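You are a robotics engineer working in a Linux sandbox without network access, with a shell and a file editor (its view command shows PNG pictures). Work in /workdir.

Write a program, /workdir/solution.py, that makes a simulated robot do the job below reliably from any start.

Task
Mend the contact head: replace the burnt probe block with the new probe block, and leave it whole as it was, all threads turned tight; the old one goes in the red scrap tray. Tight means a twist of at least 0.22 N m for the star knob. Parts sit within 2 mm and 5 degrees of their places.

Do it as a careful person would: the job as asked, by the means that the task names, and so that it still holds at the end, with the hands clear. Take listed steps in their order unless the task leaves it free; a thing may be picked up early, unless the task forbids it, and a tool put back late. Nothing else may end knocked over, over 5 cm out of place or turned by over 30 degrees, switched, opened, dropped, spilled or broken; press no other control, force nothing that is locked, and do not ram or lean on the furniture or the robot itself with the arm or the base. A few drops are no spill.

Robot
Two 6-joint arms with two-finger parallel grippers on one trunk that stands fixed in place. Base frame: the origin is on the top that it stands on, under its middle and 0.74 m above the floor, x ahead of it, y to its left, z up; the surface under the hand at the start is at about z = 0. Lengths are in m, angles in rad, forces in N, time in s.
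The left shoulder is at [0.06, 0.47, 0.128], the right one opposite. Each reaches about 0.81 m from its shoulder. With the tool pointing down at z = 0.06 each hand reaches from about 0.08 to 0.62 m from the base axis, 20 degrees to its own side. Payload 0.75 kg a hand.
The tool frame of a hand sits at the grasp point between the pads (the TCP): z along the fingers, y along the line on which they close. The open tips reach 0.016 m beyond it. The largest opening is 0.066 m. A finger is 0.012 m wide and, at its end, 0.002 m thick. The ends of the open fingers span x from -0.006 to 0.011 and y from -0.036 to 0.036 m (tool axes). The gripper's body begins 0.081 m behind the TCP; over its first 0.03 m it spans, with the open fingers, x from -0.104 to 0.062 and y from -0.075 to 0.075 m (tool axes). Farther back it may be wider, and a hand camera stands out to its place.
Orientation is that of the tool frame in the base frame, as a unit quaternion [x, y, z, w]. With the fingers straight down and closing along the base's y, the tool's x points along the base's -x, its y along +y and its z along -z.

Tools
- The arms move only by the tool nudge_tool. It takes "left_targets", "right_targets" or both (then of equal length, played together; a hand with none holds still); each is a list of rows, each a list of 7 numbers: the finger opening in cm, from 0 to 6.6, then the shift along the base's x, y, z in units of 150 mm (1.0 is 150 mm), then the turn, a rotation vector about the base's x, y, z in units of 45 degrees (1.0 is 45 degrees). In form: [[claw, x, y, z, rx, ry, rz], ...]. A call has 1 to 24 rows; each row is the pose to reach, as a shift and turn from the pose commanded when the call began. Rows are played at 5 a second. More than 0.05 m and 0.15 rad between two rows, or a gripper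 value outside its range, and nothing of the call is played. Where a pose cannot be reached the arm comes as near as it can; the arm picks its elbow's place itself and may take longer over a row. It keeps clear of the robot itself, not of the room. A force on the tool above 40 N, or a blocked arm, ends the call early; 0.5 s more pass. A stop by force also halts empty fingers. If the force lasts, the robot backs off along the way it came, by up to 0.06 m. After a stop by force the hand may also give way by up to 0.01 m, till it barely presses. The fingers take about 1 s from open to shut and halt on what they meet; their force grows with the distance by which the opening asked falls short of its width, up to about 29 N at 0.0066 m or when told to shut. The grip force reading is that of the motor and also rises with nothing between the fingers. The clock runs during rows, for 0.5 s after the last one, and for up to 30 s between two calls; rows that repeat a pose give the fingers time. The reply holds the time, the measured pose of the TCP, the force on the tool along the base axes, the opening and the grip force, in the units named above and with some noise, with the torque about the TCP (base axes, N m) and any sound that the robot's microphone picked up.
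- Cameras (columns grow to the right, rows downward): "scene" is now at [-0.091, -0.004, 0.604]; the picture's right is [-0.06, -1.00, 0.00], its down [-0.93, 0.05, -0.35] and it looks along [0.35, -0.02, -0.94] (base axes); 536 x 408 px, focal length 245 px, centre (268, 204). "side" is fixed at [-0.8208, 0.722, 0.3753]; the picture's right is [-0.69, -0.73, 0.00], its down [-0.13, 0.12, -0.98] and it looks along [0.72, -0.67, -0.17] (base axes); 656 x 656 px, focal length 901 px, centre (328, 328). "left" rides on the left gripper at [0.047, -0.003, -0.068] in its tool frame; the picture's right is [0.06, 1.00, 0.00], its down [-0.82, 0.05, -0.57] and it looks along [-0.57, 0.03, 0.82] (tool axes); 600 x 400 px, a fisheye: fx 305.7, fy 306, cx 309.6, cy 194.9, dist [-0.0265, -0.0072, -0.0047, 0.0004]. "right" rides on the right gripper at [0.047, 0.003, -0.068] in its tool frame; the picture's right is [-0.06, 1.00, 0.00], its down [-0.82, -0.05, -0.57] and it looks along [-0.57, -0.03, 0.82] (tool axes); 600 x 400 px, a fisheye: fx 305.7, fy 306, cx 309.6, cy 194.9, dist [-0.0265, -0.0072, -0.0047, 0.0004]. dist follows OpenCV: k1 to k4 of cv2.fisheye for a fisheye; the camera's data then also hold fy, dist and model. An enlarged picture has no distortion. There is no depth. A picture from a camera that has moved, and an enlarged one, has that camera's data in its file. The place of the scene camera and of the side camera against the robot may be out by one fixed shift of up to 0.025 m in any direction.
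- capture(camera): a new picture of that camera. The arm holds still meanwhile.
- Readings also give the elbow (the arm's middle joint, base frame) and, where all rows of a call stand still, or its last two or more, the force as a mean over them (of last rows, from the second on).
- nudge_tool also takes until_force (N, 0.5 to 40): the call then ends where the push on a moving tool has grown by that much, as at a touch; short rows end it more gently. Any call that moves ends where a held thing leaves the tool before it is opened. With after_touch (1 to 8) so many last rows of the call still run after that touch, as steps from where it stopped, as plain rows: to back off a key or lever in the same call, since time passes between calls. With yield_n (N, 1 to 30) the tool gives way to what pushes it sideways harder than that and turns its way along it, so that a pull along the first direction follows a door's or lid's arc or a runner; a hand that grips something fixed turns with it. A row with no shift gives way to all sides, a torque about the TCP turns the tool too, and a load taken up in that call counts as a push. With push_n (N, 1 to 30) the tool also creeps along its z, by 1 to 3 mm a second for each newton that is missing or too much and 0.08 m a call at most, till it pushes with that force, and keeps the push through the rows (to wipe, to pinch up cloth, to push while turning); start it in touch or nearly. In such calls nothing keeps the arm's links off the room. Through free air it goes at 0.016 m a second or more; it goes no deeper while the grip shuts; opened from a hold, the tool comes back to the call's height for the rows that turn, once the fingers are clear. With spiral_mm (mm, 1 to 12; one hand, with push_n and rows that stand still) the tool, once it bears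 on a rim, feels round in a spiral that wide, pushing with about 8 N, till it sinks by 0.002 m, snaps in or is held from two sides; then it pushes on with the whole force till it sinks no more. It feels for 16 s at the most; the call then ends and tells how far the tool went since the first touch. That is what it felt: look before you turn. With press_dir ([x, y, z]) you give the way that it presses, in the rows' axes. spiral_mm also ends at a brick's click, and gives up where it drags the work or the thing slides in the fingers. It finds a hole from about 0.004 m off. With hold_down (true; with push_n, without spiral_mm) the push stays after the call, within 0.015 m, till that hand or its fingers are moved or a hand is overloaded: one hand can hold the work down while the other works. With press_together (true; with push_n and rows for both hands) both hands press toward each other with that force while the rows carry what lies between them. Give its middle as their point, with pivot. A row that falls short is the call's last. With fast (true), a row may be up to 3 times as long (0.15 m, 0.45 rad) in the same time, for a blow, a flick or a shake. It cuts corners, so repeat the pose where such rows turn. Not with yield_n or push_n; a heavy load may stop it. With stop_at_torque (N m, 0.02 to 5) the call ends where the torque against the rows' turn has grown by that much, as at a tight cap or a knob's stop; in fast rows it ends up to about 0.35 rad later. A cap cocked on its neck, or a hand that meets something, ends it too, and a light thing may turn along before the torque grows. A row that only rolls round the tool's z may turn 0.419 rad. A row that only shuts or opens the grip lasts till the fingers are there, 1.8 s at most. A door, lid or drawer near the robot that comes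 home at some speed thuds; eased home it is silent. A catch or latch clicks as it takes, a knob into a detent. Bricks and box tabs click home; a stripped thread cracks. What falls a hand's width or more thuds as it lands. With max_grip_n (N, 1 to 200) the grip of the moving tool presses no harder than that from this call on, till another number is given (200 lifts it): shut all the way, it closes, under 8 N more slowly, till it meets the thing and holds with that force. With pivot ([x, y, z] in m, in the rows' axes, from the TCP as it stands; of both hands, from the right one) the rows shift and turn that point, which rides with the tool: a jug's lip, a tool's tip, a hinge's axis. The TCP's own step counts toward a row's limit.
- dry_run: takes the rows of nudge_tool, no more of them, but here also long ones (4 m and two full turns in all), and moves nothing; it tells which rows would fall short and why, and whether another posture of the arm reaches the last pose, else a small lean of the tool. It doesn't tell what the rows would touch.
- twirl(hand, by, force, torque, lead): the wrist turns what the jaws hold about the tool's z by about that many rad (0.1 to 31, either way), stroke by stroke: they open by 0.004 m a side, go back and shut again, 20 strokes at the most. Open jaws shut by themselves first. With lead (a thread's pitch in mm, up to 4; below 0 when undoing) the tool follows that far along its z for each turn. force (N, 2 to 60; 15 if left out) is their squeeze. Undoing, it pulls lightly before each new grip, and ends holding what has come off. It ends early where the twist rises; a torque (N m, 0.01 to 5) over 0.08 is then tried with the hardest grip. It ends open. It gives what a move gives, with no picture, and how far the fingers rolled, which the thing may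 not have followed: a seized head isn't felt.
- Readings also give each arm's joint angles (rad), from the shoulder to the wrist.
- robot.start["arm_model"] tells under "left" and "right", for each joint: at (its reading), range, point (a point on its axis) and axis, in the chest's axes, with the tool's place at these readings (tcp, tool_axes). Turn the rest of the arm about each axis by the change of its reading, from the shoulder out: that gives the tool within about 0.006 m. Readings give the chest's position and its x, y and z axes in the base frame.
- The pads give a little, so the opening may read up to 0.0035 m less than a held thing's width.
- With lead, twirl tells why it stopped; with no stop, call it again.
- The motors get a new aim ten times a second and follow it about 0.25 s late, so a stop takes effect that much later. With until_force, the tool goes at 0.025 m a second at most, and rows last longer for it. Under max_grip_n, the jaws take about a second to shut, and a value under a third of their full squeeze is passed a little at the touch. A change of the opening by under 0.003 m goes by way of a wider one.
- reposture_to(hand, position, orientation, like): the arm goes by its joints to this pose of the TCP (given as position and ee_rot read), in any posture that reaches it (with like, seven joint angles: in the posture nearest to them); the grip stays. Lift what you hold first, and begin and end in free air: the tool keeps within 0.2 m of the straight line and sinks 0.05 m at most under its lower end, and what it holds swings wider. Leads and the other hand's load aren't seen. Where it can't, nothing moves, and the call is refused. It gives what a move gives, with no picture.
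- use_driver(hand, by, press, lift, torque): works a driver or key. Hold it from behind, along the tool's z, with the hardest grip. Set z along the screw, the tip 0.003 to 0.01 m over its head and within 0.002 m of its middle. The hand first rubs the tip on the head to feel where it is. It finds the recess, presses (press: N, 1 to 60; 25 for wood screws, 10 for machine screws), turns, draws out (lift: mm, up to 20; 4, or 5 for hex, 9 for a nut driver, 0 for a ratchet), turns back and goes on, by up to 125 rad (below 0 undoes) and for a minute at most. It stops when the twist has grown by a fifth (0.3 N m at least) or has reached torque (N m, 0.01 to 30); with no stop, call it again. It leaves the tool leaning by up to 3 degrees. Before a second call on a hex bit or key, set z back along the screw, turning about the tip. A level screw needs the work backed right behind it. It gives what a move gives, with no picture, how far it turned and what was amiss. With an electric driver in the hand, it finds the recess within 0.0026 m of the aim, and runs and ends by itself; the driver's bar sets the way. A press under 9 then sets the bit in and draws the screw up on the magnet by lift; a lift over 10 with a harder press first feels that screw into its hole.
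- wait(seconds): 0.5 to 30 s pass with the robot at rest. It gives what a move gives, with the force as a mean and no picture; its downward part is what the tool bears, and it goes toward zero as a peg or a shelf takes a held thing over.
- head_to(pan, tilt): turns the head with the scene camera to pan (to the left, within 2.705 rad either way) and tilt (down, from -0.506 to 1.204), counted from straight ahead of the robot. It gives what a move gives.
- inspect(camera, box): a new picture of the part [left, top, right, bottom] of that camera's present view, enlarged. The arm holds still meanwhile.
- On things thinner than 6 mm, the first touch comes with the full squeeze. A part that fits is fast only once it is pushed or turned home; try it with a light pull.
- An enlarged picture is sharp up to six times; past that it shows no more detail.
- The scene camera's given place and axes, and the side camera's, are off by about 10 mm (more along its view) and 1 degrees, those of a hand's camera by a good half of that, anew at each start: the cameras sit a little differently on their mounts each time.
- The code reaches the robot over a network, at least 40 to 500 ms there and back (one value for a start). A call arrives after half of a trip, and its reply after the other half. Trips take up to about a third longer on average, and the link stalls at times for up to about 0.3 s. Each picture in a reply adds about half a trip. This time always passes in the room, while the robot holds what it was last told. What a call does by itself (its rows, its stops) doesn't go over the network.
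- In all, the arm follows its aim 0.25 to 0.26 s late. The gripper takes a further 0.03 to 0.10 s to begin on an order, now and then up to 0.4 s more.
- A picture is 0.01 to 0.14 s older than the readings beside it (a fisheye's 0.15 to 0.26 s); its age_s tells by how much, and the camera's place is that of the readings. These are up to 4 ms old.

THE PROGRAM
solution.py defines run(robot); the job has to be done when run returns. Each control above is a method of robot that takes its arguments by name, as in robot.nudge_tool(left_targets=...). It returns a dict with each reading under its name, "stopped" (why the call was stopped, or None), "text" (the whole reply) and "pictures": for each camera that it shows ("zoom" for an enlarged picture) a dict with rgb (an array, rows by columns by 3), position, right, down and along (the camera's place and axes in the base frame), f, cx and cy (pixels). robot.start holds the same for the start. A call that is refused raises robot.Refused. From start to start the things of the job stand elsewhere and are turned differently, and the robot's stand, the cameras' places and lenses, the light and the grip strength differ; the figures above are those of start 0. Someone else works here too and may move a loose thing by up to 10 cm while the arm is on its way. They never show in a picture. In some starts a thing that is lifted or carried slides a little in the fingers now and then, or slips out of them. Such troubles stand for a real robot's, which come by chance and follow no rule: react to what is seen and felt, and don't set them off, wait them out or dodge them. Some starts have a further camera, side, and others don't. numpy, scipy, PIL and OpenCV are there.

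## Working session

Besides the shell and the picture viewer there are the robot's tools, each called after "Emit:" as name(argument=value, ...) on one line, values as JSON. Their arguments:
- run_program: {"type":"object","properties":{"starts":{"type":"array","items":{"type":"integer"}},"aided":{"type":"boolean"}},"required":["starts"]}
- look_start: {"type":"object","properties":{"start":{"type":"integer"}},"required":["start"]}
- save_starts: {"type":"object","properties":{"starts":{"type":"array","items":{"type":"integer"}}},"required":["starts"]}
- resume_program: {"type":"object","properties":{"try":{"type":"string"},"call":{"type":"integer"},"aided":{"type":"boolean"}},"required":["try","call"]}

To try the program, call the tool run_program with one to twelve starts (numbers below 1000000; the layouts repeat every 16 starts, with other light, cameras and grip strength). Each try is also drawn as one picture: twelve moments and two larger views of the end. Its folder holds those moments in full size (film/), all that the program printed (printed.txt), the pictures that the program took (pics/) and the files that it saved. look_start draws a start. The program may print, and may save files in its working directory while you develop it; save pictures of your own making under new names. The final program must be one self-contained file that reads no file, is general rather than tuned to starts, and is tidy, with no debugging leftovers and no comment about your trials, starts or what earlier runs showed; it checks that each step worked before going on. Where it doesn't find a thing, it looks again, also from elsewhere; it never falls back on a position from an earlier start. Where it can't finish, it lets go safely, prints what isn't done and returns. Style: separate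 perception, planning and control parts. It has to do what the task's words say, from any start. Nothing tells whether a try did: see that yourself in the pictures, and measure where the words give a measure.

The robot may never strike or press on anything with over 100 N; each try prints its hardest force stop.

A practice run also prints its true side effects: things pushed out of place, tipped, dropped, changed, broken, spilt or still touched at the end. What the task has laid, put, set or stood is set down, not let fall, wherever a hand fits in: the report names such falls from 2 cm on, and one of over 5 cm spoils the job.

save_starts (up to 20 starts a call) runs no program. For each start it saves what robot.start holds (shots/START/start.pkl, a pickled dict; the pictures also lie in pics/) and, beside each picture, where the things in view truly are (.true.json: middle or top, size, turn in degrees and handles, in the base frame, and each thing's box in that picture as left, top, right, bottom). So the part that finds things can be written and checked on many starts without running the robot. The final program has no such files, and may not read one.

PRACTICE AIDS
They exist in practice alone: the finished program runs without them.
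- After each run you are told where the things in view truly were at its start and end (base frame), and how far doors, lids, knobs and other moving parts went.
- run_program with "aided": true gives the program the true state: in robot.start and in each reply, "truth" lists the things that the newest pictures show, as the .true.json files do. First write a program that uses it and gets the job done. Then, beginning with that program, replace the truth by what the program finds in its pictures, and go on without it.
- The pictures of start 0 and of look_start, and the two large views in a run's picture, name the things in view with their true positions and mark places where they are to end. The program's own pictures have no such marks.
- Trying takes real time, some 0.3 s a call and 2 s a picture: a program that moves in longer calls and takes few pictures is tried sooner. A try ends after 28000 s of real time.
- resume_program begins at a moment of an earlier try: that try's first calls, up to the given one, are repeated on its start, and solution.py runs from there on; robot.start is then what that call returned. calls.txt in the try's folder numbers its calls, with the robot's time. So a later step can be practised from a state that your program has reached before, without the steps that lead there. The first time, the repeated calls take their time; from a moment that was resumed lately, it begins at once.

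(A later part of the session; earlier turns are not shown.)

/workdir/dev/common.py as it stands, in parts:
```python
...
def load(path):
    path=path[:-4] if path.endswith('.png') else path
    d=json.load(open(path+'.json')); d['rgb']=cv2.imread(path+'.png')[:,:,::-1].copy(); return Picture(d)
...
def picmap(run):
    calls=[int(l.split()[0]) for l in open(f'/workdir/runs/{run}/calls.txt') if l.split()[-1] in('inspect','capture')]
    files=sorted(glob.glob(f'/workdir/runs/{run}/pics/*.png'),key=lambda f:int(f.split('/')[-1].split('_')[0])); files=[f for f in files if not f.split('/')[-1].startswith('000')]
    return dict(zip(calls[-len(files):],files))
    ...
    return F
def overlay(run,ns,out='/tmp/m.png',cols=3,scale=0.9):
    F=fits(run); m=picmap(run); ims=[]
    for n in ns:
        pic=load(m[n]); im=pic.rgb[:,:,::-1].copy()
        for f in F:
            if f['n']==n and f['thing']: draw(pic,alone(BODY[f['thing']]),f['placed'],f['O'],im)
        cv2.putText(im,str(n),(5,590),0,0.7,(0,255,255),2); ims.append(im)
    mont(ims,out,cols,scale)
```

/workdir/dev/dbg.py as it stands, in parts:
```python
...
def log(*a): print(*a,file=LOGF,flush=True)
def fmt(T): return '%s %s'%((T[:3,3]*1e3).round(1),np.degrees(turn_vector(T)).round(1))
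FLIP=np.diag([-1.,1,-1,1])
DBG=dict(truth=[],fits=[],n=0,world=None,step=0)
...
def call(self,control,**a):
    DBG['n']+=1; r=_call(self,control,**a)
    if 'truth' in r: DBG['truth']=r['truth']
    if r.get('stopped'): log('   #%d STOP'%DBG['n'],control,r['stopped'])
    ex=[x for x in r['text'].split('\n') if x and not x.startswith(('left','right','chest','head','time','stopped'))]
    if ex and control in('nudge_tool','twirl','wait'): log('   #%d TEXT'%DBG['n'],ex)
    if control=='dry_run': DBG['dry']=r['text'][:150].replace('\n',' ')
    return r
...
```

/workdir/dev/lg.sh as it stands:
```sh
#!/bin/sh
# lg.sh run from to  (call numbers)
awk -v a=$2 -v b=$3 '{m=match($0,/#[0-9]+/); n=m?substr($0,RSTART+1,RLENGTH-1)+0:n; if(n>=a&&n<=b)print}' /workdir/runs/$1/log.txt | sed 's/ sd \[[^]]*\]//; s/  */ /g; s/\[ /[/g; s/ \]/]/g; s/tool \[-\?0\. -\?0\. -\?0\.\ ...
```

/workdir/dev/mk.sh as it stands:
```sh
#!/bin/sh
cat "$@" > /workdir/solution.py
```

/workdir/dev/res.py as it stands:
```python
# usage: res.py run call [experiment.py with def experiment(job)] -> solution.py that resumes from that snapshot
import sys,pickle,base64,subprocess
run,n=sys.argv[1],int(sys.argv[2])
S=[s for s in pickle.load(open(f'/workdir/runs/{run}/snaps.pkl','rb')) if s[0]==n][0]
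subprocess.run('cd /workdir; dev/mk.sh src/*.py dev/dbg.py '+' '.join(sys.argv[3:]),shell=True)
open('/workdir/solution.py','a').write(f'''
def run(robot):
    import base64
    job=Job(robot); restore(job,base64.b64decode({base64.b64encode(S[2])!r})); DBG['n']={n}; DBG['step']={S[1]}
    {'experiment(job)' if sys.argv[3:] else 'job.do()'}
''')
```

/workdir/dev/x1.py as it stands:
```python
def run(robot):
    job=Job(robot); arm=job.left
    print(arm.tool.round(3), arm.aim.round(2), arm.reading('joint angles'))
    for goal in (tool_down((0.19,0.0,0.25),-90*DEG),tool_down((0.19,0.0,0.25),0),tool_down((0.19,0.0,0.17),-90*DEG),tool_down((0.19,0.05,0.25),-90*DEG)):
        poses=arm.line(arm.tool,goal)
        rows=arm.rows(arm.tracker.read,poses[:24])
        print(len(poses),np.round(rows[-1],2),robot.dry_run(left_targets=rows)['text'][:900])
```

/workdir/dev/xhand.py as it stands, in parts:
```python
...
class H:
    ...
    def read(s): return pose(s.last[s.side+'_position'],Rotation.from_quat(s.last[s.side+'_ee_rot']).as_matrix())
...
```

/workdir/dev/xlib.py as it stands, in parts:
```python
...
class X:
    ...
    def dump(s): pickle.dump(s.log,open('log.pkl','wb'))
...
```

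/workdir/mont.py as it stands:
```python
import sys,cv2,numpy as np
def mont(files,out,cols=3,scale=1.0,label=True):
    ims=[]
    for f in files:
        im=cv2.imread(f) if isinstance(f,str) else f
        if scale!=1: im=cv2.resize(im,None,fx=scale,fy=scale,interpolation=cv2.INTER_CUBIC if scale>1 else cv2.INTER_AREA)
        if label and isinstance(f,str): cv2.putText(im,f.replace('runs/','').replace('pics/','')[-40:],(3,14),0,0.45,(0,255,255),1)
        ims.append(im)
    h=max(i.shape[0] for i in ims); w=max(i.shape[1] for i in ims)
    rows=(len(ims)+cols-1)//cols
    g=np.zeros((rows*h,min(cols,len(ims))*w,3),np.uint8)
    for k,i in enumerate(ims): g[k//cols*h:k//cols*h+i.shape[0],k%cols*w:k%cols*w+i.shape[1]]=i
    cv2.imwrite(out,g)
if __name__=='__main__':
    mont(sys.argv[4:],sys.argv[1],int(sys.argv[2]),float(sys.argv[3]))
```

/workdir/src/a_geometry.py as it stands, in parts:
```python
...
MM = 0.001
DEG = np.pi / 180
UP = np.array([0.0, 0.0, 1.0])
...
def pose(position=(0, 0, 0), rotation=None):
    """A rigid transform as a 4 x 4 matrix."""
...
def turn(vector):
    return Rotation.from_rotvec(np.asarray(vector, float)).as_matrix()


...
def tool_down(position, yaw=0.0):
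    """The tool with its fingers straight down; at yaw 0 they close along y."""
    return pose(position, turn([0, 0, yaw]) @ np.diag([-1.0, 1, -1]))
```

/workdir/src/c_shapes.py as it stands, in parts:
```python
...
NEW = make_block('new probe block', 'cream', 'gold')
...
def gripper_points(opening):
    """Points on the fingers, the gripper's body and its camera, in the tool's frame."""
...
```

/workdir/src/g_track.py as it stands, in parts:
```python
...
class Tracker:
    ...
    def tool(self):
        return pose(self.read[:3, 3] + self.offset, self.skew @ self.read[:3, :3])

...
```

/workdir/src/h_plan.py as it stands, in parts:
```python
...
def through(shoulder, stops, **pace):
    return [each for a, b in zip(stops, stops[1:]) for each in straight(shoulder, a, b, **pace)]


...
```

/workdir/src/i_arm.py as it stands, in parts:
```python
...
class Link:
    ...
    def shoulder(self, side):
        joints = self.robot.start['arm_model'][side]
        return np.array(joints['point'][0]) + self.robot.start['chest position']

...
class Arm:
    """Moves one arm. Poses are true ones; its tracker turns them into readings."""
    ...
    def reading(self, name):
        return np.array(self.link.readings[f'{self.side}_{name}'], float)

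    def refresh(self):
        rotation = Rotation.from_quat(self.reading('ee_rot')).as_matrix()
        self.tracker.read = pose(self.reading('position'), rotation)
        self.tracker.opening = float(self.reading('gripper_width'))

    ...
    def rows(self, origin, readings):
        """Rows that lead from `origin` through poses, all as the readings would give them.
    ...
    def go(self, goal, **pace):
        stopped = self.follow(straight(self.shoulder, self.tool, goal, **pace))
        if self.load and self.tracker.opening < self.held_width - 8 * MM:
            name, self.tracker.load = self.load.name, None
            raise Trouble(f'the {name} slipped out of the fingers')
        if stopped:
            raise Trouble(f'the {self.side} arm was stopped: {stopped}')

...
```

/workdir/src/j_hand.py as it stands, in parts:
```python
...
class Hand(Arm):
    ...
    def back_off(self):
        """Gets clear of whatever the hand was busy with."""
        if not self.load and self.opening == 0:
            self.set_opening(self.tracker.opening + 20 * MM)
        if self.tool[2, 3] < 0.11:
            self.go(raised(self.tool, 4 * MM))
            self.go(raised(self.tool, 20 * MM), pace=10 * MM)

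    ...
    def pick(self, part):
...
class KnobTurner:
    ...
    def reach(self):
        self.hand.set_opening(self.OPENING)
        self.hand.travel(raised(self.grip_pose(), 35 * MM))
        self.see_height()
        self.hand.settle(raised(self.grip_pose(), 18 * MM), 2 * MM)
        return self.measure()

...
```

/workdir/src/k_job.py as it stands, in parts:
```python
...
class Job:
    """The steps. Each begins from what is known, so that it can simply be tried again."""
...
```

```bash
cd /workdir; dev/lg.sh 019_start17 330 480 | grep -v "cannot reach\|sight head\|SNAP" | cut -c1-175 | head -90
```

```text
 #331 sight new True 0.95 308 tool [-0. 0. -0.1] [0. -0. 0.] at [-16.4 -270.5 -0.] [0. 0. -138.4] true [116. -343. 17.] y-137 t0
#348 advance=0 [-12. -272.9 81.5] [-9. -2.8 -50.4] F[-0.2 -0.7 0.5] w63.4 g0 true [116. -343. 17.] y-137 t0
 #349 sight new True 0.94 309 tool [0. 0. -0.1] [-0. -0. 0.] at [-16.5 -270.7 -0.] [0. 0. -138.4] true [116. -343. 17.] y-137 t0
#349 TROUBLE the fingers did not get round the new probe block
#351 >> put_on new probe block t=423 real=382
#351 >> pick new probe block t=423 real=382
#374 travel [-27.7 -255.5 79.5] [25.8 1. 160.2] F[0.7 0.6 1.1] w63.4 g0 true [116. -343. 17.] y-137 t0
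 #375 sight new True 0.93 286 tool [-0.8 -0.1 -0.4] [0.1 -0.5 -0.] at [-15.3 -270.5 -0.] [0. 0. -138.6] true [116. -343. 17.] y-137 t0
 #380 sight new True 0.93 285 tool [-0. 0. 0.1] [0. 0. -0.] at [-15.1 -270.6 -0.] [0. 0. -138.5] true [116. -343. 17.] y-137 t0
#414 advance=0 [-29.7 -257.1 78.2] [25.5 1.2 160.1] F[0. 1. -0.3] w63.4 g0 true [116. -343. 17.] y-137 t0
 #415 sight new True 0.92 283 tool [0.1 0.1 -0.1] [0. 0. 0.] at [-15.4 -270.8 -0.] [0. 0. -138.5] true [116. -343. 17.] y-137 t0
#415 TROUBLE the fingers did not get round the new probe block
#417 >> put_on new probe block t=476 real=430
#417 >> pick new probe block t=476 real=430
 #440 STOP nudge_tool stopped in row 16 (right hand): the force on the tool passed its limit at 48 N (the readings are from after the stop); the commanded pose is now the meas
 #440 TEXT ['stops so far: 1, the hardest at 48 N']
#440 TROUBLE the right arm was stopped: stopped in row 16 (right hand): the force on the tool passed its limit at 48 N (the readings are from after the stop); the commanded po
 #441 TEXT ['stops so far: 1, the hardest at 48 N']
 #442 TEXT ['stops so far: 1, the hardest at 48 N']
#442 >> put_on new probe block t=489 real=442
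#442 >> pick new probe block t=489 real=442
 #458 TEXT ['stops so far: 1, the hardest at 48 N']
 #460 TEXT ['stops so far: 1, the hardest at 48 N']
 #461 TEXT ['stops so far: 1, the hardest at 48 N']
#461 travel [2.1 -253.5 80.6] [-8.8 22. 41.2] F[1.1 1.4 -0.3] w63.4 g0 true [116. -343. 17.] y-137 t0
 #462 sight new True 0.87 226 tool [0.4 0.3 -0.1] [-0.5 0.4 -0.] at [-16.1 -271.3 -0.] [0. 0. -138.4] true [116. -343. 17.] y-137 t0
 #463 TEXT ['stops so far: 1, the hardest at 48 N']
 #464 TEXT ['stops so far: 1, the hardest at 48 N']
 #465 sight new True 0.89 231 tool [0.1 0.1 0.] [-0.1 -0. 0.] at [-16.4 -271.5 -0.] [0. 0. -138.5] true [116. -343. 17.] y-137 t0
 #466 TEXT ['stops so far: 1, the hardest at 48 N']
 #467 TEXT ['stops so far: 1, the hardest at 48 N']
 #468 TEXT ['stops so far: 1, the hardest at 48 N']
 #469 TEXT ['stops so far: 1, the hardest at 48 N']
 #470 TEXT ['stops so far: 1, the hardest at 48 N']
 #471 TEXT ['stops so far: 1, the hardest at 48 N']
#471 advance=0 [-10.9 -265.8 16.7] [-8.8 23. 40.6] F[-0.2 0.9 0.9] w63.4 g0 true [116. -343. 17.] y-137 t0
 #472 sight new True 0.97 269 tool [0.1 -0.1 -0.1] [0.2 0.1 0.] at [-16.6 -271.1 -0.] [0. 0. -138.6] true [116. -343. 17.] y-137 t0
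 #473 TEXT ['stops so far: 1, the hardest at 48 N']
#473 shut_on [-10.9 -266.3 16.4] [-8.6 23. 40.8] F[0.8 1.6 6.1] w59.1 g32 true [115. -343. 17.] y-137 t0
 #474 TEXT ['stops so far: 1, the hardest at 48 N']
 #475 TEXT ['stops so far: 1, the hardest at 48 N']
 #476 TEXT ['stops so far: 1, the hardest at 48 N']
 #477 TEXT ['stops so far: 1, the hardest at 48 N']
#477 draw_up=1 [-10.2 -265.3 36.5] [-8.6 23. 40.7] F[0. 0.5 -2.1] w59.2 g33 | load [-15.9 -322.1 -13.9] [0. -0. -138.7] true [115. -343. 37.] y-137 t9
 #478 load True 0.98 256 change [-1.4 -0.1 -0.4] [-0.4 8.6 0.3]
#478 >> stand_aside t=510 real=462
```

```bash
cd /workdir; dev/lg.sh 019_start17 290 331 | cut -c1-215 | tail -22; echo; dev/lg.sh 019_start17 351 374 | cut -c1-215 | tail -12; echo; dev/lg.sh 019_start17 417 442 | cut -c1-215 | tail -14; grep -A3 "#33[45] \|#440 " runs/019_start17/printed.txt | head; ls runs/019_start17/film
```

```text
 #290 cannot reach [120. -346.7 29.6] [13.8 -6.1 131.8] right hand would fall short: row 22, 23, 24 (row 22: the arm would meet the robot's body; 
 #291 cannot reach [123.7 -344.8 18.5] [0. 0. 42.4] right hand would fall short: row 14, 15 (row 14: the arm would meet the robot's body; shor
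 #292 cannot reach [117. -343.3 31.9] [-13.8 6.1 131.8] right hand would fall short: row 24 (row 24: the arm would meet the robot's body; short by
#296 travel [-23.9 -260.2 81.5] [-25.4 10.1 128.7] F[0.1 0.3 -0.5] w63.4 g0 true [116. -343. 17.] y-137 t0
 #297 sight new True 0.92 253 tool [2.5 -1.4 0.8] [-0.5 -0.6 -0.] at [-15.9 -271.1 -0.] [0. 0. -138.2] true [116. -343. 17.] y-137 t0
 #300 sight new True 0.93 256 tool [0. -0. 0.2] [0.1 -0.1 0.] at [-16. -271.1 -0.] [0. 0. -138.3] true [116. -343. 17.] y-137 t0
#316 advance=0 [-23.1 -261.2 72.7] [-27.1 11.3 129.5] F[-0.2 0.7 0.3] w63.4 g0 true [116. -343. 17.] y-137 t0
 #317 sight new True 0.92 249 tool [-0.1 0. 0.] [-0. -0. 0.] at [-15.9 -271.1 -0.] [0. 0. -138.3] true [116. -343. 17.] y-137 t0
#317 TROUBLE the fingers did not get round the new probe block
#319 SNAP step 4
#319 >> put_on new probe block t=391 real=362
#319 >> pick new probe block t=391 real=362
#327 travel [-12.2 -271. 81.6] [-9.1 -3.9 -50.4] F[0.1 2.1 0.9] w63.4 g0 true [116. -343. 17.] y-137 t0
 #328 sight new True 0.96 314 tool [0.5 -0.5 0.5] [0.6 0.7 0.] at [-16.4 -270.5 -0.] [0. 0. -138.4] true [116. -343. 17.] y-137 t0
 #331 sight new True 0.95 308 tool [-0. 0. -0.1] [0. -0. 0.] at [-16.4 -270.5 -0.] [0. 0. -138.4] true [116. -343. 17.] y-137 t0

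 #356 cannot reach [116.4 -344.5 29.6] [13.9 -6.1 131.9] right hand would fall short: row 12, 13, 14, 15, 16, 17, 18, 19, 20, 21, 22, 23, 24 (row 1
 #357 cannot reach [120. -342.6 18.5] [0. 0. 42.5] right hand would fall short: row 17, 18, 19, 20, 21, 22 (row 17: the arm would meet the ro
 #358 cannot reach [113.3 -341.2 31.9] [-13.9 6.1 131.9] right hand would fall short: row 12, 13, 14, 15, 16, 17, 18, 19, 20, 21, 22, 23, 24 (row 1
 #359 cannot reach [112.8 -340.6 26.6] [-27.7 12.2 130.1] right hand would fall short: row 11, 12, 13, 14, 15, 16, 17, 18, 19, 20, 21, 22, 23, 24 (r
 #360 cannot reach [117.8 -346. 29.8] [27.7 -12.2 130.1] right hand would fall short: row 12, 13, 14, 15, 16, 17, 18, 19, 20, 21, 22, 23, 24 (row 1
 #361 cannot reach [121.3 -341.4 17.5] [-4.4 11.4 42.3] right hand would fall short: row 17, 18, 19, 20, 21, 22, 23, 24 (row 17: the arm would mee
 #362 cannot reach [122.7 -351.4 26.6] [10. 22.6 -46.8] right hand would fall short: row 10, 11, 12, 13 (row 10: the arm would meet the robot's bo
 #363 cannot reach [117.7 -346. 29.8] [-10. -22.6 -46.8] right hand would fall short: row 11, 12 (row 11: the arm would meet the robot's body; shor
 #364 cannot reach [114.1 -348. 18.5] [-0. -0. -137.5] right hand would fall short: row 9, 10, 11, 12, 13, 14, 15, 16, 17, 18, 19, 20, 21, 22, 23
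 #365 cannot reach [112. -339.8 24.9] [-41.3 18.2 127.1] right hand would fall short: row 11, 12, 13, 14, 15, 16, 17, 18, 19, 20, 21, 22, 23, 24 (r
 #366 cannot reach [122.6 -340.2 16.5] [-8.9 22.9 41.8] right hand would fall short: row 19, 20, 21, 22, 23, 24 (row 19: the arm would meet the ro
#374 travel [-27.7 -255.5 79.5] [25.8 1. 160.2] F[0.7 0.6 1.1] w63.4 g0 true [116. -343. 17.] y-137 t0

 #430 cannot reach [115.3 -348.1 18.5] [-0. -0. -137.6] right hand would fall short: row 17, 18, 19, 20 (row 17: the arm would meet the robot's bo
 #431 cannot reach [113.2 -339.8 24.9] [-41.3 18.2 127.] right hand would fall short: row 14, 15, 16, 17, 18, 19, 20, 21, 22, 23 (row 14: joint 6 a
 #432 cannot reach [123.8 -340.3 16.5] [-8.9 22.9 41.7] right hand would fall short: row 10, 11, 12, 13, 14, 15, 16, 17, 18, 19, 20, 21, 22, 23, 2
 #433 cannot reach [117.5 -344.6 29.6] [-15. -33.9 -46.] right hand would fall short: row 8, 9, 10, 11, 12, 13, 14, 15, 16, 17, 18, 19, 20, 21, 22,
 #434 cannot reach [116.7 -346.8 19.1] [-14.4 -5.6 -137.] right hand would fall short: row 19 (row 19: the arm would meet the robot's body; short by
 #435 cannot reach [124.8 -339.4 15.] [-13.3 34.3 40.9] right hand would fall short: row 9, 10, 11, 12, 13, 14, 15, 16, 17, 18, 19, 20, 21, 22, 23
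 #440 STOP nudge_tool stopped in row 16 (right hand): the force on the tool passed its limit at 48 N (the readings are from after the stop); the commanded pose is now the measured one
 #440 TEXT ['stops so far: 1, the hardest at 48 N']
#440 TROUBLE the right arm was stopped: stopped in row 16 (right hand): the force on the tool passed its limit at 48 N (the readings are from after the stop); the commanded pose is now the measured on
 #441 TEXT ['stops so far: 1, the hardest at 48 N']
 #442 TEXT ['stops so far: 1, the hardest at 48 N']
#442 SNAP step 4
#442 >> put_on new probe block t=489 real=442
#442 >> pick new probe block t=489 real=442
00_0s.png
01_28s.png
02_71s.png
03_110s.png
04_172s.png
05_265s.png
06_364s.png
07_525s.png
08_615s.png
09_734s.png
10_904s.png
11_1010s.png
```

```bash
cd /workdir; cat > dev/e8.py <<'EOF'

import re
def run(robot):
    job=Job(robot); h=job.right; out=[]; texts={}
    h.go(tool_down((0.25,-0.3,0.25)))
    for r in (0.11,0.125,0.14,0.155,0.17,0.185,0.2,0.22):
      for z in (0.02,0.05,0.08,0.12,0.17):
        for lr,lt in ((0,0),(15,0),(30,0),(-15,0),(0,20),(0,-20)):
            az=70*DEG; u=np.array([np.cos(az),np.sin(az),0]); v=np.cross(UP,u); p=h.shoulder*[1,1,0]+r*u+[0,0,z]
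            for sgn in (1,-1):
                poses=[pose(p+0.12*u*(k==0),turn(v*lr*DEG+u*lt*DEG)@tool_down(p,az-sgn*max(k-1,0)*15*DEG)[:3,:3]) for k in range(13)]
                t=h.link.call('dry_run',right_targets=h.rows(h.tracker.read,poses))['text']
                m=re.search(r'fall short: row ([\d, ]+)\((.*?)\)',t); bad=[int(x) for x in m.group(1).split(',') if x.strip()] if m else []
                if m: texts[re.sub(r'[\d.]+','N',m.group(2))]=t
                out+=[(r,z,lr,lt,sgn*(k-1)*15,k+1 in bad,poses[k]) for k in range(1,13)]
    pickle.dump((out,texts,h.shoulder,robot.start['arm_model']),open('reach.pkl','wb'))
EOF
dev/mk.sh src/*.py dev/dbg.py dev/e8.py
```

```text
(no output)
```

Emit:
run_program(starts=[4], aided=true)

```text
start 4: the program ran to its end; ended at 60 s after 481 calls; force stops 0; side effects: none; picture: runs/020_start4/film.png
truly, at the start (base frame, m): new probe block middle [0.154, -0.125, 0.017], turned 175.0 degrees; clamp bar middle [0.18, -0.027, 0.054], turned -90.0 degrees; star knob middle [0.18, -0.024, 0.073], turned -90.0 degrees; burnt probe block middle [0.18, 0.028, 0.051], turned -90.0 degrees; scrap tray top [0.175, 0.25, 0.004], turned -90.0 degrees; red scrap tray middle [0.175, 0.25, 0.018], turned -90.0 degrees; leaflet middle [0.501, -0.021, 0.133], turned -96.0 degrees
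truly, at the end (base frame, m): new probe block middle [0.154, -0.125, 0.017], turned 175.0 degrees; clamp bar middle [0.18, -0.027, 0.054], turned -90.0 degrees; star knob middle [0.18, -0.024, 0.073], turned -90.0 degrees; burnt probe block middle [0.18, 0.028, 0.051], turned -90.0 degrees; scrap tray top [0.175, 0.25, 0.004], turned -90.0 degrees; red scrap tray middle [0.175, 0.25, 0.018], turned -90.0 degrees; leaflet middle [0.501, -0.021, 0.133], turned -96.0 degrees
```

```bash
cd /workdir; cat > /tmp/t.py <<'EOF'
import pickle,numpy as np
out,texts,sh,am=pickle.load(open('/workdir/runs/020_start4/reach.pkl','rb'))
for k,t in texts.items(): print(k,'|',t[:260].replace('\n',' '))
print(sh)
D={o[:5]:o[5] for o in out}
print('wrist -165..165; columns: level | lean r15 | r30 | r-15 | t20')
for z in (0.02,0.08,0.12,0.17):
  for r in (0.125,0.14,0.155,0.17,0.185,0.2,0.22):
    print('z%.2f r%.3f'%(z,r),*[''.join('#' if D[(r,z,lr,lt,w)] else '.' for w in range(-165,166,15)) for lr,lt in ((0,0),(15,0),(30,0),(-15,0),(0,20))])
EOF
python3 /tmp/t.py
```

```text
row N: the arm would meet the robot's body; short by N m and N rad; no clear posture reaches the last pose from here | right hand would fall short: row 2, 3, 4, 5, 6, 7, 8, 9, 10, 11, 12, 13 (row 2: the arm would meet the robot's body; short by 0.005 m and 0.0 rad; no clear posture reaches the last pose from here)
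row N: the arm would meet the robot's body; short by N m and N rad; no clear posture reaches the last pose from here; it does with the tool turned by [-N, -N, -N] rad about the base axes | right hand would fall short: row 13 (row 13: the arm would meet the robot's body; short by 0.0 m and 0.262 rad; no clear posture reaches the last pose from here; it does with the tool turned by [-0.262, -0.035, -0.035] rad about the base axes)
row N: the arm would meet the robot's body; short by N m and N rad; no clear posture reaches the last pose from here; it does with the tool turned by [-N, -N, N] rad about the base axes | right hand would fall short: row 4, 5, 6, 7, 8, 9, 10, 11, 12, 13 (row 4: the arm would meet the robot's body; short by 0.0 m and 0.07 rad; no clear posture reaches the last pose from here; it does with the tool turned by [-0.157, -0.209, 0.0] rad about the ba
row N: joint N at its end (N is at the shoulder | right hand would fall short: row 13 (row 13: joint 6 at its end (1 is at the shoulder); short by 0.001 m and 0.192 rad; another posture of the arm reaches the last pose)
row N: the arm would meet the robot's body; short by N m and N rad; no clear posture reaches the last pose from here; it does with the tool turned by [-N, N, N] rad about the base axes | right hand would fall short: row 3, 4, 5, 6, 7, 8, 9, 10, 11, 12, 13 (row 3: the arm would meet the robot's body; short by 0.0 m and 0.192 rad; no clear posture reaches the last pose from here; it does with the tool turned by [-0.175, 0.192, 0.035] rad about t
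row N: the arm would meet the robot's body; short by N m and N rad; no clear posture reaches the last pose from here; it does with the tool turned by [N, N, -N] rad about the base axes | right hand would fall short: row 2, 3, 4, 5, 6, 7, 8, 9, 10, 11, 12, 13 (row 2: the arm would meet the robot's body; short by 0.017 m and 0.0 rad; no clear posture reaches the last pose from here; it does with the tool turned by [0.035, 0.262, -0.017] rad abou
row N: the arm would meet the robot's body; short by N m and N rad; another posture of the arm reaches the last pose | right hand would fall short: row 10, 11, 12, 13 (row 10: the arm would meet the robot's body; short by 0.0 m and 0.105 rad; another posture of the arm reaches the last pose)
row N: the arm would meet the robot's body; short by N m and N rad; no clear posture reaches the last pose from here; it does with the tool turned by [-N, N, -N] rad about the base axes | right hand would fall short: row 2, 3, 4, 5, 6, 7, 8, 9, 10, 11, 12, 13 (row 2: the arm would meet the robot's body; short by 0.015 m and 0.0 rad; no clear posture reaches the last pose from here; it does with the tool turned by [-0.262, 0.017, -0.017] rad abo
row N: the arm would meet the robot's body; short by N m and N rad; no clear posture reaches the last pose from here; it does with the tool turned by [N, -N, N] rad about the base axes | right hand would fall short: row 3, 4, 5, 6, 7, 8, 9, 10, 11, 12, 13 (row 3: the arm would meet the robot's body; short by 0.001 m and 0.14 rad; no clear posture reaches the last pose from here; it does with the tool turned by [0.052, -0.227, 0.105] rad about 
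row N: the arm would meet the robot's body; short by N m and N rad; no clear posture reaches the last pose from here; it does with the tool turned by [N, N, N] rad about the base axes | right hand would fall short: row 6, 7, 8, 9, 10, 11, 12, 13 (row 6: the arm would meet the robot's body; short by 0.0 m and 0.105 rad; no clear posture reaches the last pose from here; it does with the tool turned by [0.017, 0.244, 0.07] rad about the base axe
row N: the arm would meet the robot's body; short by N m and N rad; no clear posture reaches the last pose from here; it does with the tool turned by [N, -N, -N] rad about the base axes | right hand would fall short: row 7, 8, 9, 10, 11, 12, 13 (row 7: the arm would meet the robot's body; short by 0.0 m and 0.105 rad; no clear posture reaches the last pose from here; it does with the tool turned by [0.052, -0.244, -0.052] rad about the base axe
[ 0.0601 -0.4701  0.08  ]
wrist -165..165; columns: level | lean r15 | r30 | r-15 | t20
z0.02 r0.125 ####################### ###########.########### ##########..########### ####################### #######################
z0.02 r0.140 ###########.########### ##########...########## #######.......######### ####################### ###########.###########
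z0.02 r0.155 ##########...########## #######.......######### ....................... ####################### ##########...##########
z0.02 r0.170 #######.......######### ....................... ....................... ####################### ########......#########
z0.02 r0.185 ....................... ....................... ....................... ########......######### ##.....................
z0.02 r0.200 ....................... ....................... ....................... ######.........######## ##.....................
z0.02 r0.220 ....................... ....................... ....................... #...................... ##.....................
z0.08 r0.125 ###########.########### ##########..########### ###########.########### ###########.########### ##########..###########
z0.08 r0.140 #########.....######### ########......######### ####..........######### ##########...########## ########.....##########
z0.08 r0.155 ....................... ....................... ....................... #######........######## ##.....................
z0.08 r0.170 ....................... ....................... ....................... ....................... ##.....................
z0.08 r0.185 ....................... ....................... ....................... ....................... ##.....................
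z0.08 r0.200 ....................... ....................... ....................... ....................... ##.....................
z0.08 r0.220 ....................... ....................... ....................... ....................... #......................
z0.12 r0.125 ....................... ....................... ....................... ....................... ##.....................
z0.12 r0.140 ....................... ....................... ....................... ....................... ##.....................
z0.12 r0.155 ....................... ....................... ....................... ....................... ##.....................
z0.12 r0.170 ....................... ....................... ....................... ....................... #......................
z0.12 r0.185 ....................... ....................... ....................... ....................... #......................
z0.12 r0.200 ....................... ....................... ....................... ....................... #......................
z0.12 r0.220 ....................... ....................... ....................... ....................... #......................
z0.17 r0.125 ....................... ....................... ....................... ....................... ##.....................
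z0.17 r0.140 ....................... ....................... ....................... ....................... #......................
z0.17 r0.155 ....................... ....................... ....................... ....................... #......................
z0.17 r0.170 ....................... ....................... ....................... ....................... #......................
z0.17 r0.185 ....................... ....................... ....................... ....................... #......................
z0.17 r0.200 ....................... ....................... ....................... ....................... #......................
z0.17 r0.220 ....................... ....................... ....................... ....................... #......................
```

```bash
cd /workdir; cat > /tmp/t.py <<'EOF'
exec(open('/workdir/dev/common.py').read())
from scipy.optimize import differential_evolution as de
out,texts,sh,am=pickle.load(open('/workdir/runs/020_start4/reach.pkl','rb'))
P=[];Y=[];K=[]
for i in range(0,len(out),12):
    for o in out[i:i+12]:
        if abs(o[4])>140: break
        P.append(o[6]); Y.append(o[5]); K.append(o[:5])
        if o[5]: break
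P=np.array(P);Y=np.array(Y); print(len(Y),Y.sum())
def gaps(pts,R,H,cap):
    W=P[:,None,:3,3]+np.einsum('nij,kj->nki',P[:,:3,:3],pts)
    d=np.hypot(W[...,0]-sh[0],W[...,1]-sh[1]); up=W[...,2]-H
    return (np.hypot(d,np.maximum(up,0))-R if cap else np.maximum(d-R,up)).min(1)
def box(x0,x1,y,z0,z1): return np.array([(a,b,c) for a in np.linspace(x0,x1,5) for b in np.linspace(-y,y,7) for c in np.linspace(z0,z1,3)])*MM
def loss(g): return np.mean(np.log1p(np.exp(np.clip(np.where(Y,g,-g)/0.002,-30,30))))
for cap in (0,1):
    f=lambda p: gaps(box(*p[2:]),p[0]*MM,p[1]*MM,cap)
    r=de(lambda p:loss(f(p)),[(30,120),(50,220),(-110,0),(20,90),(30,100),(-110,-30),(-160,-60)],maxiter=25,popsize=8,seed=1,polish=False)
    g=f(r.x); print(cap,r.x.round(),'wrong',((g<0)!=Y).sum(),'worst bad gap %.1f, worst ok gap %.1f'%(g[Y].max()*1e3,g[~Y].min()*1e3))
g0=gripper_points(0.066); extra=np.array([(62,y,z) for y in(-75,-40,40,75) for z in(-81,-111)])*MM
for name,pts in (('now',g0),('corners',np.vstack([g0[g0[:,0]>-0.07],extra]))):
  r=de(lambda p:loss(gaps(pts,p[0]*MM,p[1]*MM,0)),[(30,120),(50,220)],maxiter=15,popsize=8,seed=1,polish=False)
  g=gaps(pts,*r.x*MM,0); print(name,r.x.round(),'wrong',((g<0)!=Y).sum(),'worst bad gap %.1f, worst ok gap %.1f'%(g[Y].max()*1e3,g[~Y].min()*1e3))
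EOF
time python3 /tmp/t.py
```

```text
3716 144
0 [ 118.  104.  -17.   21.   41.  -31. -100.] wrong 92 worst bad gap 16.7, worst ok gap -9.2
1 [113.  51. -12.  28.  49. -41. -66.] wrong 81 worst bad gap 36.2, worst ok gap -8.3
now [112.  76.] wrong 71 worst bad gap 9.7, worst ok gap -9.5
corners [112.  74.] wrong 84 worst bad gap 11.0, worst ok gap -9.5
real	5m42.638s
user	5m21.278s
sys	0m21.149s
```

```bash
cd /workdir; grep "SNAP step 4" runs/019_start17/log.txt | head -4; cat > /tmp/exp.py <<'EOF'

def experiment(job):
    f=Arm.can_pass
    def g(self,stops):
        r=f(self,stops)
        if r: log('   #%d CAN'%DBG['n'],fmt(stops[-1]@FLIP),len(through(self.shoulder,[self.tool]+stops)),DBG['dry'])
        return r
    Arm.can_pass=g
    fo=Arm.follow
    def follow(self,poses,**o):
        r=fo(self,poses,**o); log('   #%d follow'%DBG['n'],len(poses),fmt(poses[-1]@FLIP),'->',fmt(self.tool@FLIP),self.reading('joint angles'),repr(self.link.readings['text'][-120:]) if 'short' in self.link.readings['text'] else ''); return r
    Arm.follow=follow
    h=job.right; h.back_off()
    try: h.pick(NEW)
    except Trouble: pass
EOF
python3 dev/res.py 019_start17 417 /tmp/exp.py
```

```text
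#282 SNAP step 4
#319 SNAP step 4
#351 SNAP step 4
#417 SNAP step 4
```

Emit:
resume_program(try="019_start17", call=417, aided=true)

```text
start 17: the program ran to its end; ended at 485 s after 25 calls; force stops 1, the hardest at 49 N; side effects: none; picture: runs/021_start17/film.png
truly, at the start (base frame, m): new probe block middle [0.116, -0.343, 0.017], turned 132.0 degrees; clamp bar middle [0.13, -0.077, 0.054], turned -90.0 degrees; star knob middle [0.13, -0.074, 0.073], turned -90.0 degrees; burnt probe block middle [0.13, -0.022, 0.051], turned -90.0 degrees; scrap tray top [0.125, 0.2, 0.004], turned -90.0 degrees; leaflet middle [0.406, 0.054, 0.133], turned -95.0 degrees; red scrap tray middle [0.125, 0.2, 0.018], turned -90.0 degrees
truly, at the end (base frame, m): new probe block middle [0.116, -0.343, 0.017], turned 132.0 degrees; clamp bar middle [0.216, -0.198, 0.006], turned -52.0 degrees; star knob middle [0.132, -0.224, 0.015], turned 146.0 degrees; burnt probe block middle [0.128, 0.201, 0.021], turned -88.0 degrees; scrap tray top [0.125, 0.2, 0.004], turned -90.0 degrees; red scrap tray middle [0.125, 0.2, 0.018], turned -90.0 degrees; leaflet middle [0.406, 0.054, 0.133], turned -95.0 degrees
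```

```bash
cd /workdir; grep -v "cannot reach" runs/021_start17/log.txt | sed 's/  */ /g' | cut -c1-260; python3 - <<'EOF'
import pickle,numpy as np
am=pickle.load(open('/workdir/runs/020_start4/reach.pkl','rb'))[3]['right']
print({k:np.round(v,3).tolist() for k,v in am.items()})
EOF
```

```text
 #418 follow 1 [ 101.8 -334. 102.7] [ 26.3 2. 161.5] -> [ 102. -333.7 102.3] [ 26.2 1.9 161.4] [ 0.902 -0.545 0. 2.543 0.286 1.333 -2.018] 
 #419 follow 3 [ 102. -333.7 122.3] [ 26.2 1.9 161.4] -> [ 102.4 -332.6 121.8] [ 26.3 2.2 161.1] [ 0.901 -0.572 0. 2.491 0.281 1.412 -1.993] 
#419 >> pick new probe block t=474 real=295
 #438 CAN [ 118.4 -345.3 19.8] [ -28.7 -11.1 -135.1] 17 every row is in reach
 #439 follow 1 [ 102.4 -332.6 121.8] [ 26.3 2.2 161.1] -> [ 102.6 -332.9 123.2] [ 26.1 2. 161.3] [ 0.901 -0.574 0. 2.489 0.281 1.417 -1.993] 
 #440 CAN [ 129.7 -334.9 79.3] [ -28.7 -11.1 -135.1] 11 every row is in reach
 #441 follow 9 [ 129.7 -334.9 79.3] [ -28.7 -11.1 -135.1] -> [ 130.9 -337.3 80.9] [-26.2 24.5 120.5] [ 1.393 -0.225 0. 2.435 -0.225 1.396 -0.654] 
 #442 STOP nudge_tool stopped in row 17 (right hand): the force on the tool passed its limit at 49 N (the readings are from after the stop); the commanded pose is now the measured one
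 #442 TEXT ['stops so far: 1, the hardest at 49 N']
 #442 follow 21 [ 129.7 -334.9 79.3] [ -28.7 -11.1 -135.1] -> [ 119.1 -319.3 93.7] [-38.1 75.8 59.4] [ 1.134 0.456 0. 2.068 0.072 2.018 -0.134] 
#442 TROUBLE the right arm was stopped: stopped in row 17 (right hand): the force on the tool passed its limit at 49 N (the readings are from after the stop); the commanded pose is now the measured oneTraceback (most recent call last):
  File "<stdin>", line 3, in <module>
    return _wrapfunc(a, 'round', decimals=decimals, out=out)
    return _wrapit(obj, method, *args, **kwds)
    result = getattr(arr, method)(*args, **kwds)
numpy._core._exceptions._UFuncOutputCastingError: Cannot cast ufunc 'multiply' output from dtype('float64') to dtype('bool') with casting rule 'same_kind'
```

```bash
cd /workdir; cat > dev/e9.py <<'EOF'

def run(robot):
    job=Job(robot); h=job.right
    def tell(tag): print(tag,fmt(h.tool@FLIP),'aim',fmt(pose(rotation=h.aim)@FLIP)[-22:],[l for l in h.link.readings['text'].split('\n') if not l.startswith(('left_','right_','chest','head'))],h.link.readings['stopped'])
    az=80*DEG; u=np.array([np.cos(az),np.sin(az),0]); p=h.shoulder*[1,1,0]+0.15*u
    h.go(tool_down(p+[0,0,0.2],az)); h.go(tool_down(p+[0,0,0.05],az)); tell('down')
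    h.go(tool_down(p+[0,0,0.05],az+80*DEG)); tell('turn')
    h.link.call('nudge_tool',right_targets=[[6.6,0,0,0.3,0,0,0],[6.6,0,0,0.6,0,0,0],[6.6,0,0,0.6,0,0,0]]); h.refresh(); tell('up')
    h.aim=h.tracker.read[:3,:3]
    h.go(tool_down(p+[0,0,0.15],az+80*DEG)); tell('turn2')
    h.go(tool_down(p+[0,0,0.03],az+80*DEG)); tell('down2')
    h.link.call('nudge_tool',right_targets=[[6.6,0,0,0.2,0,0,0]]); h.refresh(); tell('up 30')
    print({k:v for k,v in robot.start['arm_model']['right'].items() if k in('range',)})
EOF
dev/mk.sh src/*.py dev/dbg.py dev/e9.py
```

```text
(no output)
```

Emit:
run_program(starts=[4], aided=true)

```text
start 4: the program ran to its end; ended at 13 s after 7 calls; force stops 0; side effects: none; picture: runs/022_start4/film.png
truly, at the start (base frame, m): new probe block middle [0.154, -0.125, 0.017], turned 175.0 degrees; clamp bar middle [0.18, -0.027, 0.054], turned -90.0 degrees; star knob middle [0.18, -0.024, 0.073], turned -90.0 degrees; burnt probe block middle [0.18, 0.028, 0.051], turned -90.0 degrees; scrap tray top [0.175, 0.25, 0.004], turned -90.0 degrees; red scrap tray middle [0.175, 0.25, 0.018], turned -90.0 degrees; leaflet middle [0.501, -0.021, 0.133], turned -96.0 degrees
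truly, at the end (base frame, m): new probe block middle [0.154, -0.125, 0.017], turned 175.0 degrees; clamp bar middle [0.18, -0.027, 0.054], turned -90.0 degrees; star knob middle [0.18, -0.024, 0.073], turned -90.0 degrees; burnt probe block middle [0.18, 0.028, 0.051], turned -90.0 degrees; scrap tray top [0.175, 0.25, 0.004], turned -90.0 degrees; red scrap tray middle [0.175, 0.25, 0.018], turned -90.0 degrees; leaflet middle [0.501, -0.021, 0.133], turned -96.0 degrees
down [  85.5 -323.8   51. ] [ 0.  -0.2 80.7] aim . 0.] [-0.  -0.3 80.6] ['time: 5.5', "right joints allow a turn about the tool's z of: [0.524, -0.349]"] None
turn [  83.4 -323.1   48.4] [  0.4   0.4 107.6] aim .] [ -0.   -0.  159.9] ['time: 7.2', "right hand out of reach, approached as far as the arm can: row 5 (row 5: the arm would meet the robot's body; short by 0.0 m and 0.157 rad)", "right joints allow a turn about the tool's z of: [1.047, 0.0]"] None
up [  82.9 -324.7  134.4] [ -0.4   1.3 108.1] aim .] [ -0.   -0.  159.9] ['time: 8.4', "right joints allow a turn about the tool's z of: [3.491, -2.443]"] None
turn2 [  86.4 -321.8  149.6] [  1.5   0.5 160. ] aim . 0.] [ -0.   0. 160.] ['time: 10.6', "right joints allow a turn about the tool's z of: [4.363, -1.571]"] None
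down2 [  88.3 -319.9   75.4] [  0.8  -1.3 160. ] aim .] [ -1.5  -0.5 160. ] ['time: 12.0', "right hand out of reach, approached as far as the arm can: row 4 (row 4: the arm would meet the robot's body; short by 0.014 m and 0.0 rad)", "right joints allow a turn about the tool's z of: [0.0, 0.0]"] None
up 30 [  87.5 -325.1   98.2] [  0.8   0.3 160. ] aim .] [ -1.5  -0.5 160. ] ['time: 12.8', "right joints allow a turn about the tool's z of: [4.363, -1.571]"] None
{'range': [[-3.05433, 3.05433], [-1.81514, 1.22173], [0.0, 0.0], [0.03491, 3.10669], [-3.05433, 3.05433], [-1.8326, 2.19911], [-3.05433, 3.05433]]}
```

```bash
cd /workdir; dev/lg.sh 019_start24 160 205 | grep -v "sight head\|SNAP" | cut -c1-175 | head -34; echo; n=$(grep "DROP new" runs/019_start20/log.txt | sed 's/#\([0-9]*\).*/\1/'); dev/lg.sh 019_start20 $n $((n+32)) | grep -v "sight head\|SNAP\|match" | cut -c1-175 | head -30
```

```text
#161 travel [1.5 4.2 140.] [-0.3 -0.3 76.9] F[-0.4 -0.6 -1.1] w55.4 g0 true [180. -74. 80.] y-132 t0
 #162 sight knob True 0.96 105 tool [-0. 0.1 -0.] [0. -0. -0.] at [-0.1 -0.3 67.5] [0. -0.2 -132.8] true [180. -74. 80.] y-132 t0
 #165 sight knob True 0.91 94 tool [0. 0.1 0.] [0. -0. -0.] at [-0.1 -0.4 67.3] [-0.1 -0.2 -132.9] true [180. -74. 80.] y-132 t0
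#170 advance=0 [2. 3.1 93.5] [-0. -0.3 77.2] F[0. -0.1 1.6] w55.4 g0 true [180. -74. 80.] y-132 t0
 #171 sight knob True 0.94 83 tool [0.1 -0. -0.] [0. 0. 0.] at [-0.2 -0.4 67.5] [-0. -0.4 -132.5] true [180. -74. 80.] y-132 t0
#172 shut_on [0.7 2.7 91.5] [-0. 0.1 77.3] F[0.3 -1.7 2.1] w30.4 g33 true [180. -74. 80.] y-131 t0
#178 draw_up=1 [0.7 3.7 111.1] [0.1 -0.1 77.3] F[-0.5 0.2 -1.2] w30.4 g33 | load [-0.2 0.7 27.1] [-0.1 -0.1 -12.5] true [180. -73. 99.] y-132 t0
 #179 load True 0.98 55 change [0.2 0.2 0.3] [-0.1 0.1 0.1]
#179 >> stand_aside t=254 real=231
#182 DROP star knob at [24.4 -5. 101.5] [-0.1 0.1 -18.7]
#183 TROUBLE the star knob slipped out of the fingers
#184 >> take_off star knob t=261 real=239
#184 >> know star knob t=261 real=239
#186 travel [73.7 -316.3 279.5] [-0.4 0.2 1.1] F[-0.1 0.4 -1.5] w19.8 g0 true [180. -74. 80.] y-132 t0
 #188 match 0.89 True
 #188 recognise star knob 0.81 90 mid [181. -79. 77.] y-13 t54 true [180. -74. 80.] y-132 t0
#188 >> pick star knob t=265 real=335
#193 travel [-17.7 0.4 132.4] [8. -40.6 -37.5] F[0.5 -2.2 -0.8] w55.0 g0 true [180. -74. 80.] y-132 t0
 #194 sight knob False 0.50 34  at [15.7 -5.1 70.] [-11.2 -53.2 -11.4] true [180. -74. 80.] y-132 t0
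 #194 match 0.98 False
 #194 recognise star knob 0.40 34 mid [242. -143. 18.] y-90 t78 true [180. -74. 80.] y-132 t0
 #194 match 0.00 False
 #194 recognise star knob 0.48 16 mid [469. -342. 12.] y16 t0 true [180. -74. 80.] y-132 t0
#194 TROUBLE the star knob is not where it was
#194 >> take_off star knob t=297 real=509
#194 >> know star knob t=297 real=509
#196 travel [72.6 -315.9 281.7] [2. 0.4 1.5] F[-0.9 -0.8 -2.3] w55.0 g0 true [180. -74. 80.] y-132 t0
 #198 match 0.89 True
 #198 recognise star knob 0.80 90 mid [181. -79. 77.] y-13 t55 true [180. -74. 80.] y-132 t0
#198 >> pick star knob t=331 real=617
#202 travel [-14.4 7.8 129.] [-27.3 -36.4 13.8] F[0.8 -3.2 -0.1] w43.3 g0 true [180. -74. 80.] y-132 t0
 #203 sight knob False 0.47 30  at [16. -5.2 70.2] [-11.6 -54.6 -11.5] true [180. -74. 80.] y-132 t0
 #203 match 0.99 False
 #203 recognise star knob 0.39 33 mid [259. -131. 18.] y86 t73 true [180. -74. 80.] y-132 t0

#299 DROP new probe block at [-8.4 4.7 90.1] [-0. -0.1 -29.5]
#300 TROUBLE the new probe block slipped out of the fingers
#301 >> put_on new probe block t=480 real=474
#301 >> know new probe block t=480 real=474
#304 travel [65.5 -374.5 282.9] [-0.2 -0.1 0.4] F[-1.4 -0.4 -1.9] w19.9 g0 true [51. -49. 30.] y-162 t90
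 #306 recognise new probe block 0.52 84 mid [-86. -81. 17.] y-69 t176 true [51. -49. 30.] y-162 t90
 #307 recognise new probe block 0.52 88 mid [-85. 78. 17.] y-158 t177 true [51. -49. 30.] y-162 t90
 #308 recognise new probe block 0.50 78 mid [-83. 355. 25.] y-6 t136 true [51. -49. 30.] y-162 t90
#308 >> search_for new probe block t=486 real=656
#312 travel [16.1 -26.5 170.] [0.2 -0.3 90.8] F[-1. -4.1 -1.6] w19.9 g0 true [51. -49. 30.] y-162 t90
 #313 recognise new probe block 0.78 45 mid [180. 187. 62.] y5 t38 true [51. -49. 30.] y-162 t90
#317 travel [15.6 -75.4 171.] [0. -0.3 90.6] F[1.6 3.4 -0.3] w19.9 g0 true [51. -49. 30.] y-162 t90
 #318 recognise new probe block 0.55 36 mid [168. 2. 64.] y-178 t90 true [51. -49. 30.] y-162 t90
 #318 recognise new probe block 0.76 32 mid [168. 220. 37.] y-98 t168 true [51. -49. 30.] y-162 t90
#321 travel [87.5 -110.5 171.8] [0.4 -0.2 90.1] F[-1.9 -2. -0.5] w19.9 g0 true [51. -49. 30.] y-162 t90
#325 travel [20.6 -194.4 172.9] [0.6 -0.3 90.1] F[1.4 1.5 0.7] w19.9 g0 true [51. -49. 30.] y-162 t90
 #326 recognise new probe block 0.45 48 mid [186. 16. 52.] y-117 t118 true [51. -49. 30.] y-162 t90
#329 travel [17.2 -29.7 167.5] [-1.8 -1.6 0.8] F[-0.5 -2.7 -0.9] w19.9 g0 true [51. -49. 30.] y-162 t90
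```

```bash
cd /workdir; cat > dev/pv.py <<'EOF'
# pv.py run:call ... -> raw pictures
exec(open('/workdir/dev/common.py').read())
ims=[]
for spec in sys.argv[1:]:
    run,n=spec.split(':') if ':' in spec else (run,spec)
    im=cv2.imread(picmap(run)[int(n)]); s=520/im.shape[1]; im=cv2.resize(im,None,fx=s,fy=s); cv2.putText(im,spec,(5,20),0,0.6,(0,255,255),2); ims.append(im)
mont(ims,'/tmp/m.png',3,1)
EOF
python3 dev/pv.py 019_start24:188 194 019_start20:305 313 318 019_start18:$(grep -m1 "recognise star" runs/019_start18/log.txt | sed 's/ *#\([0-9]*\).*/\1/' | awk '{print $1-1}')
```

```text
(no output)
```

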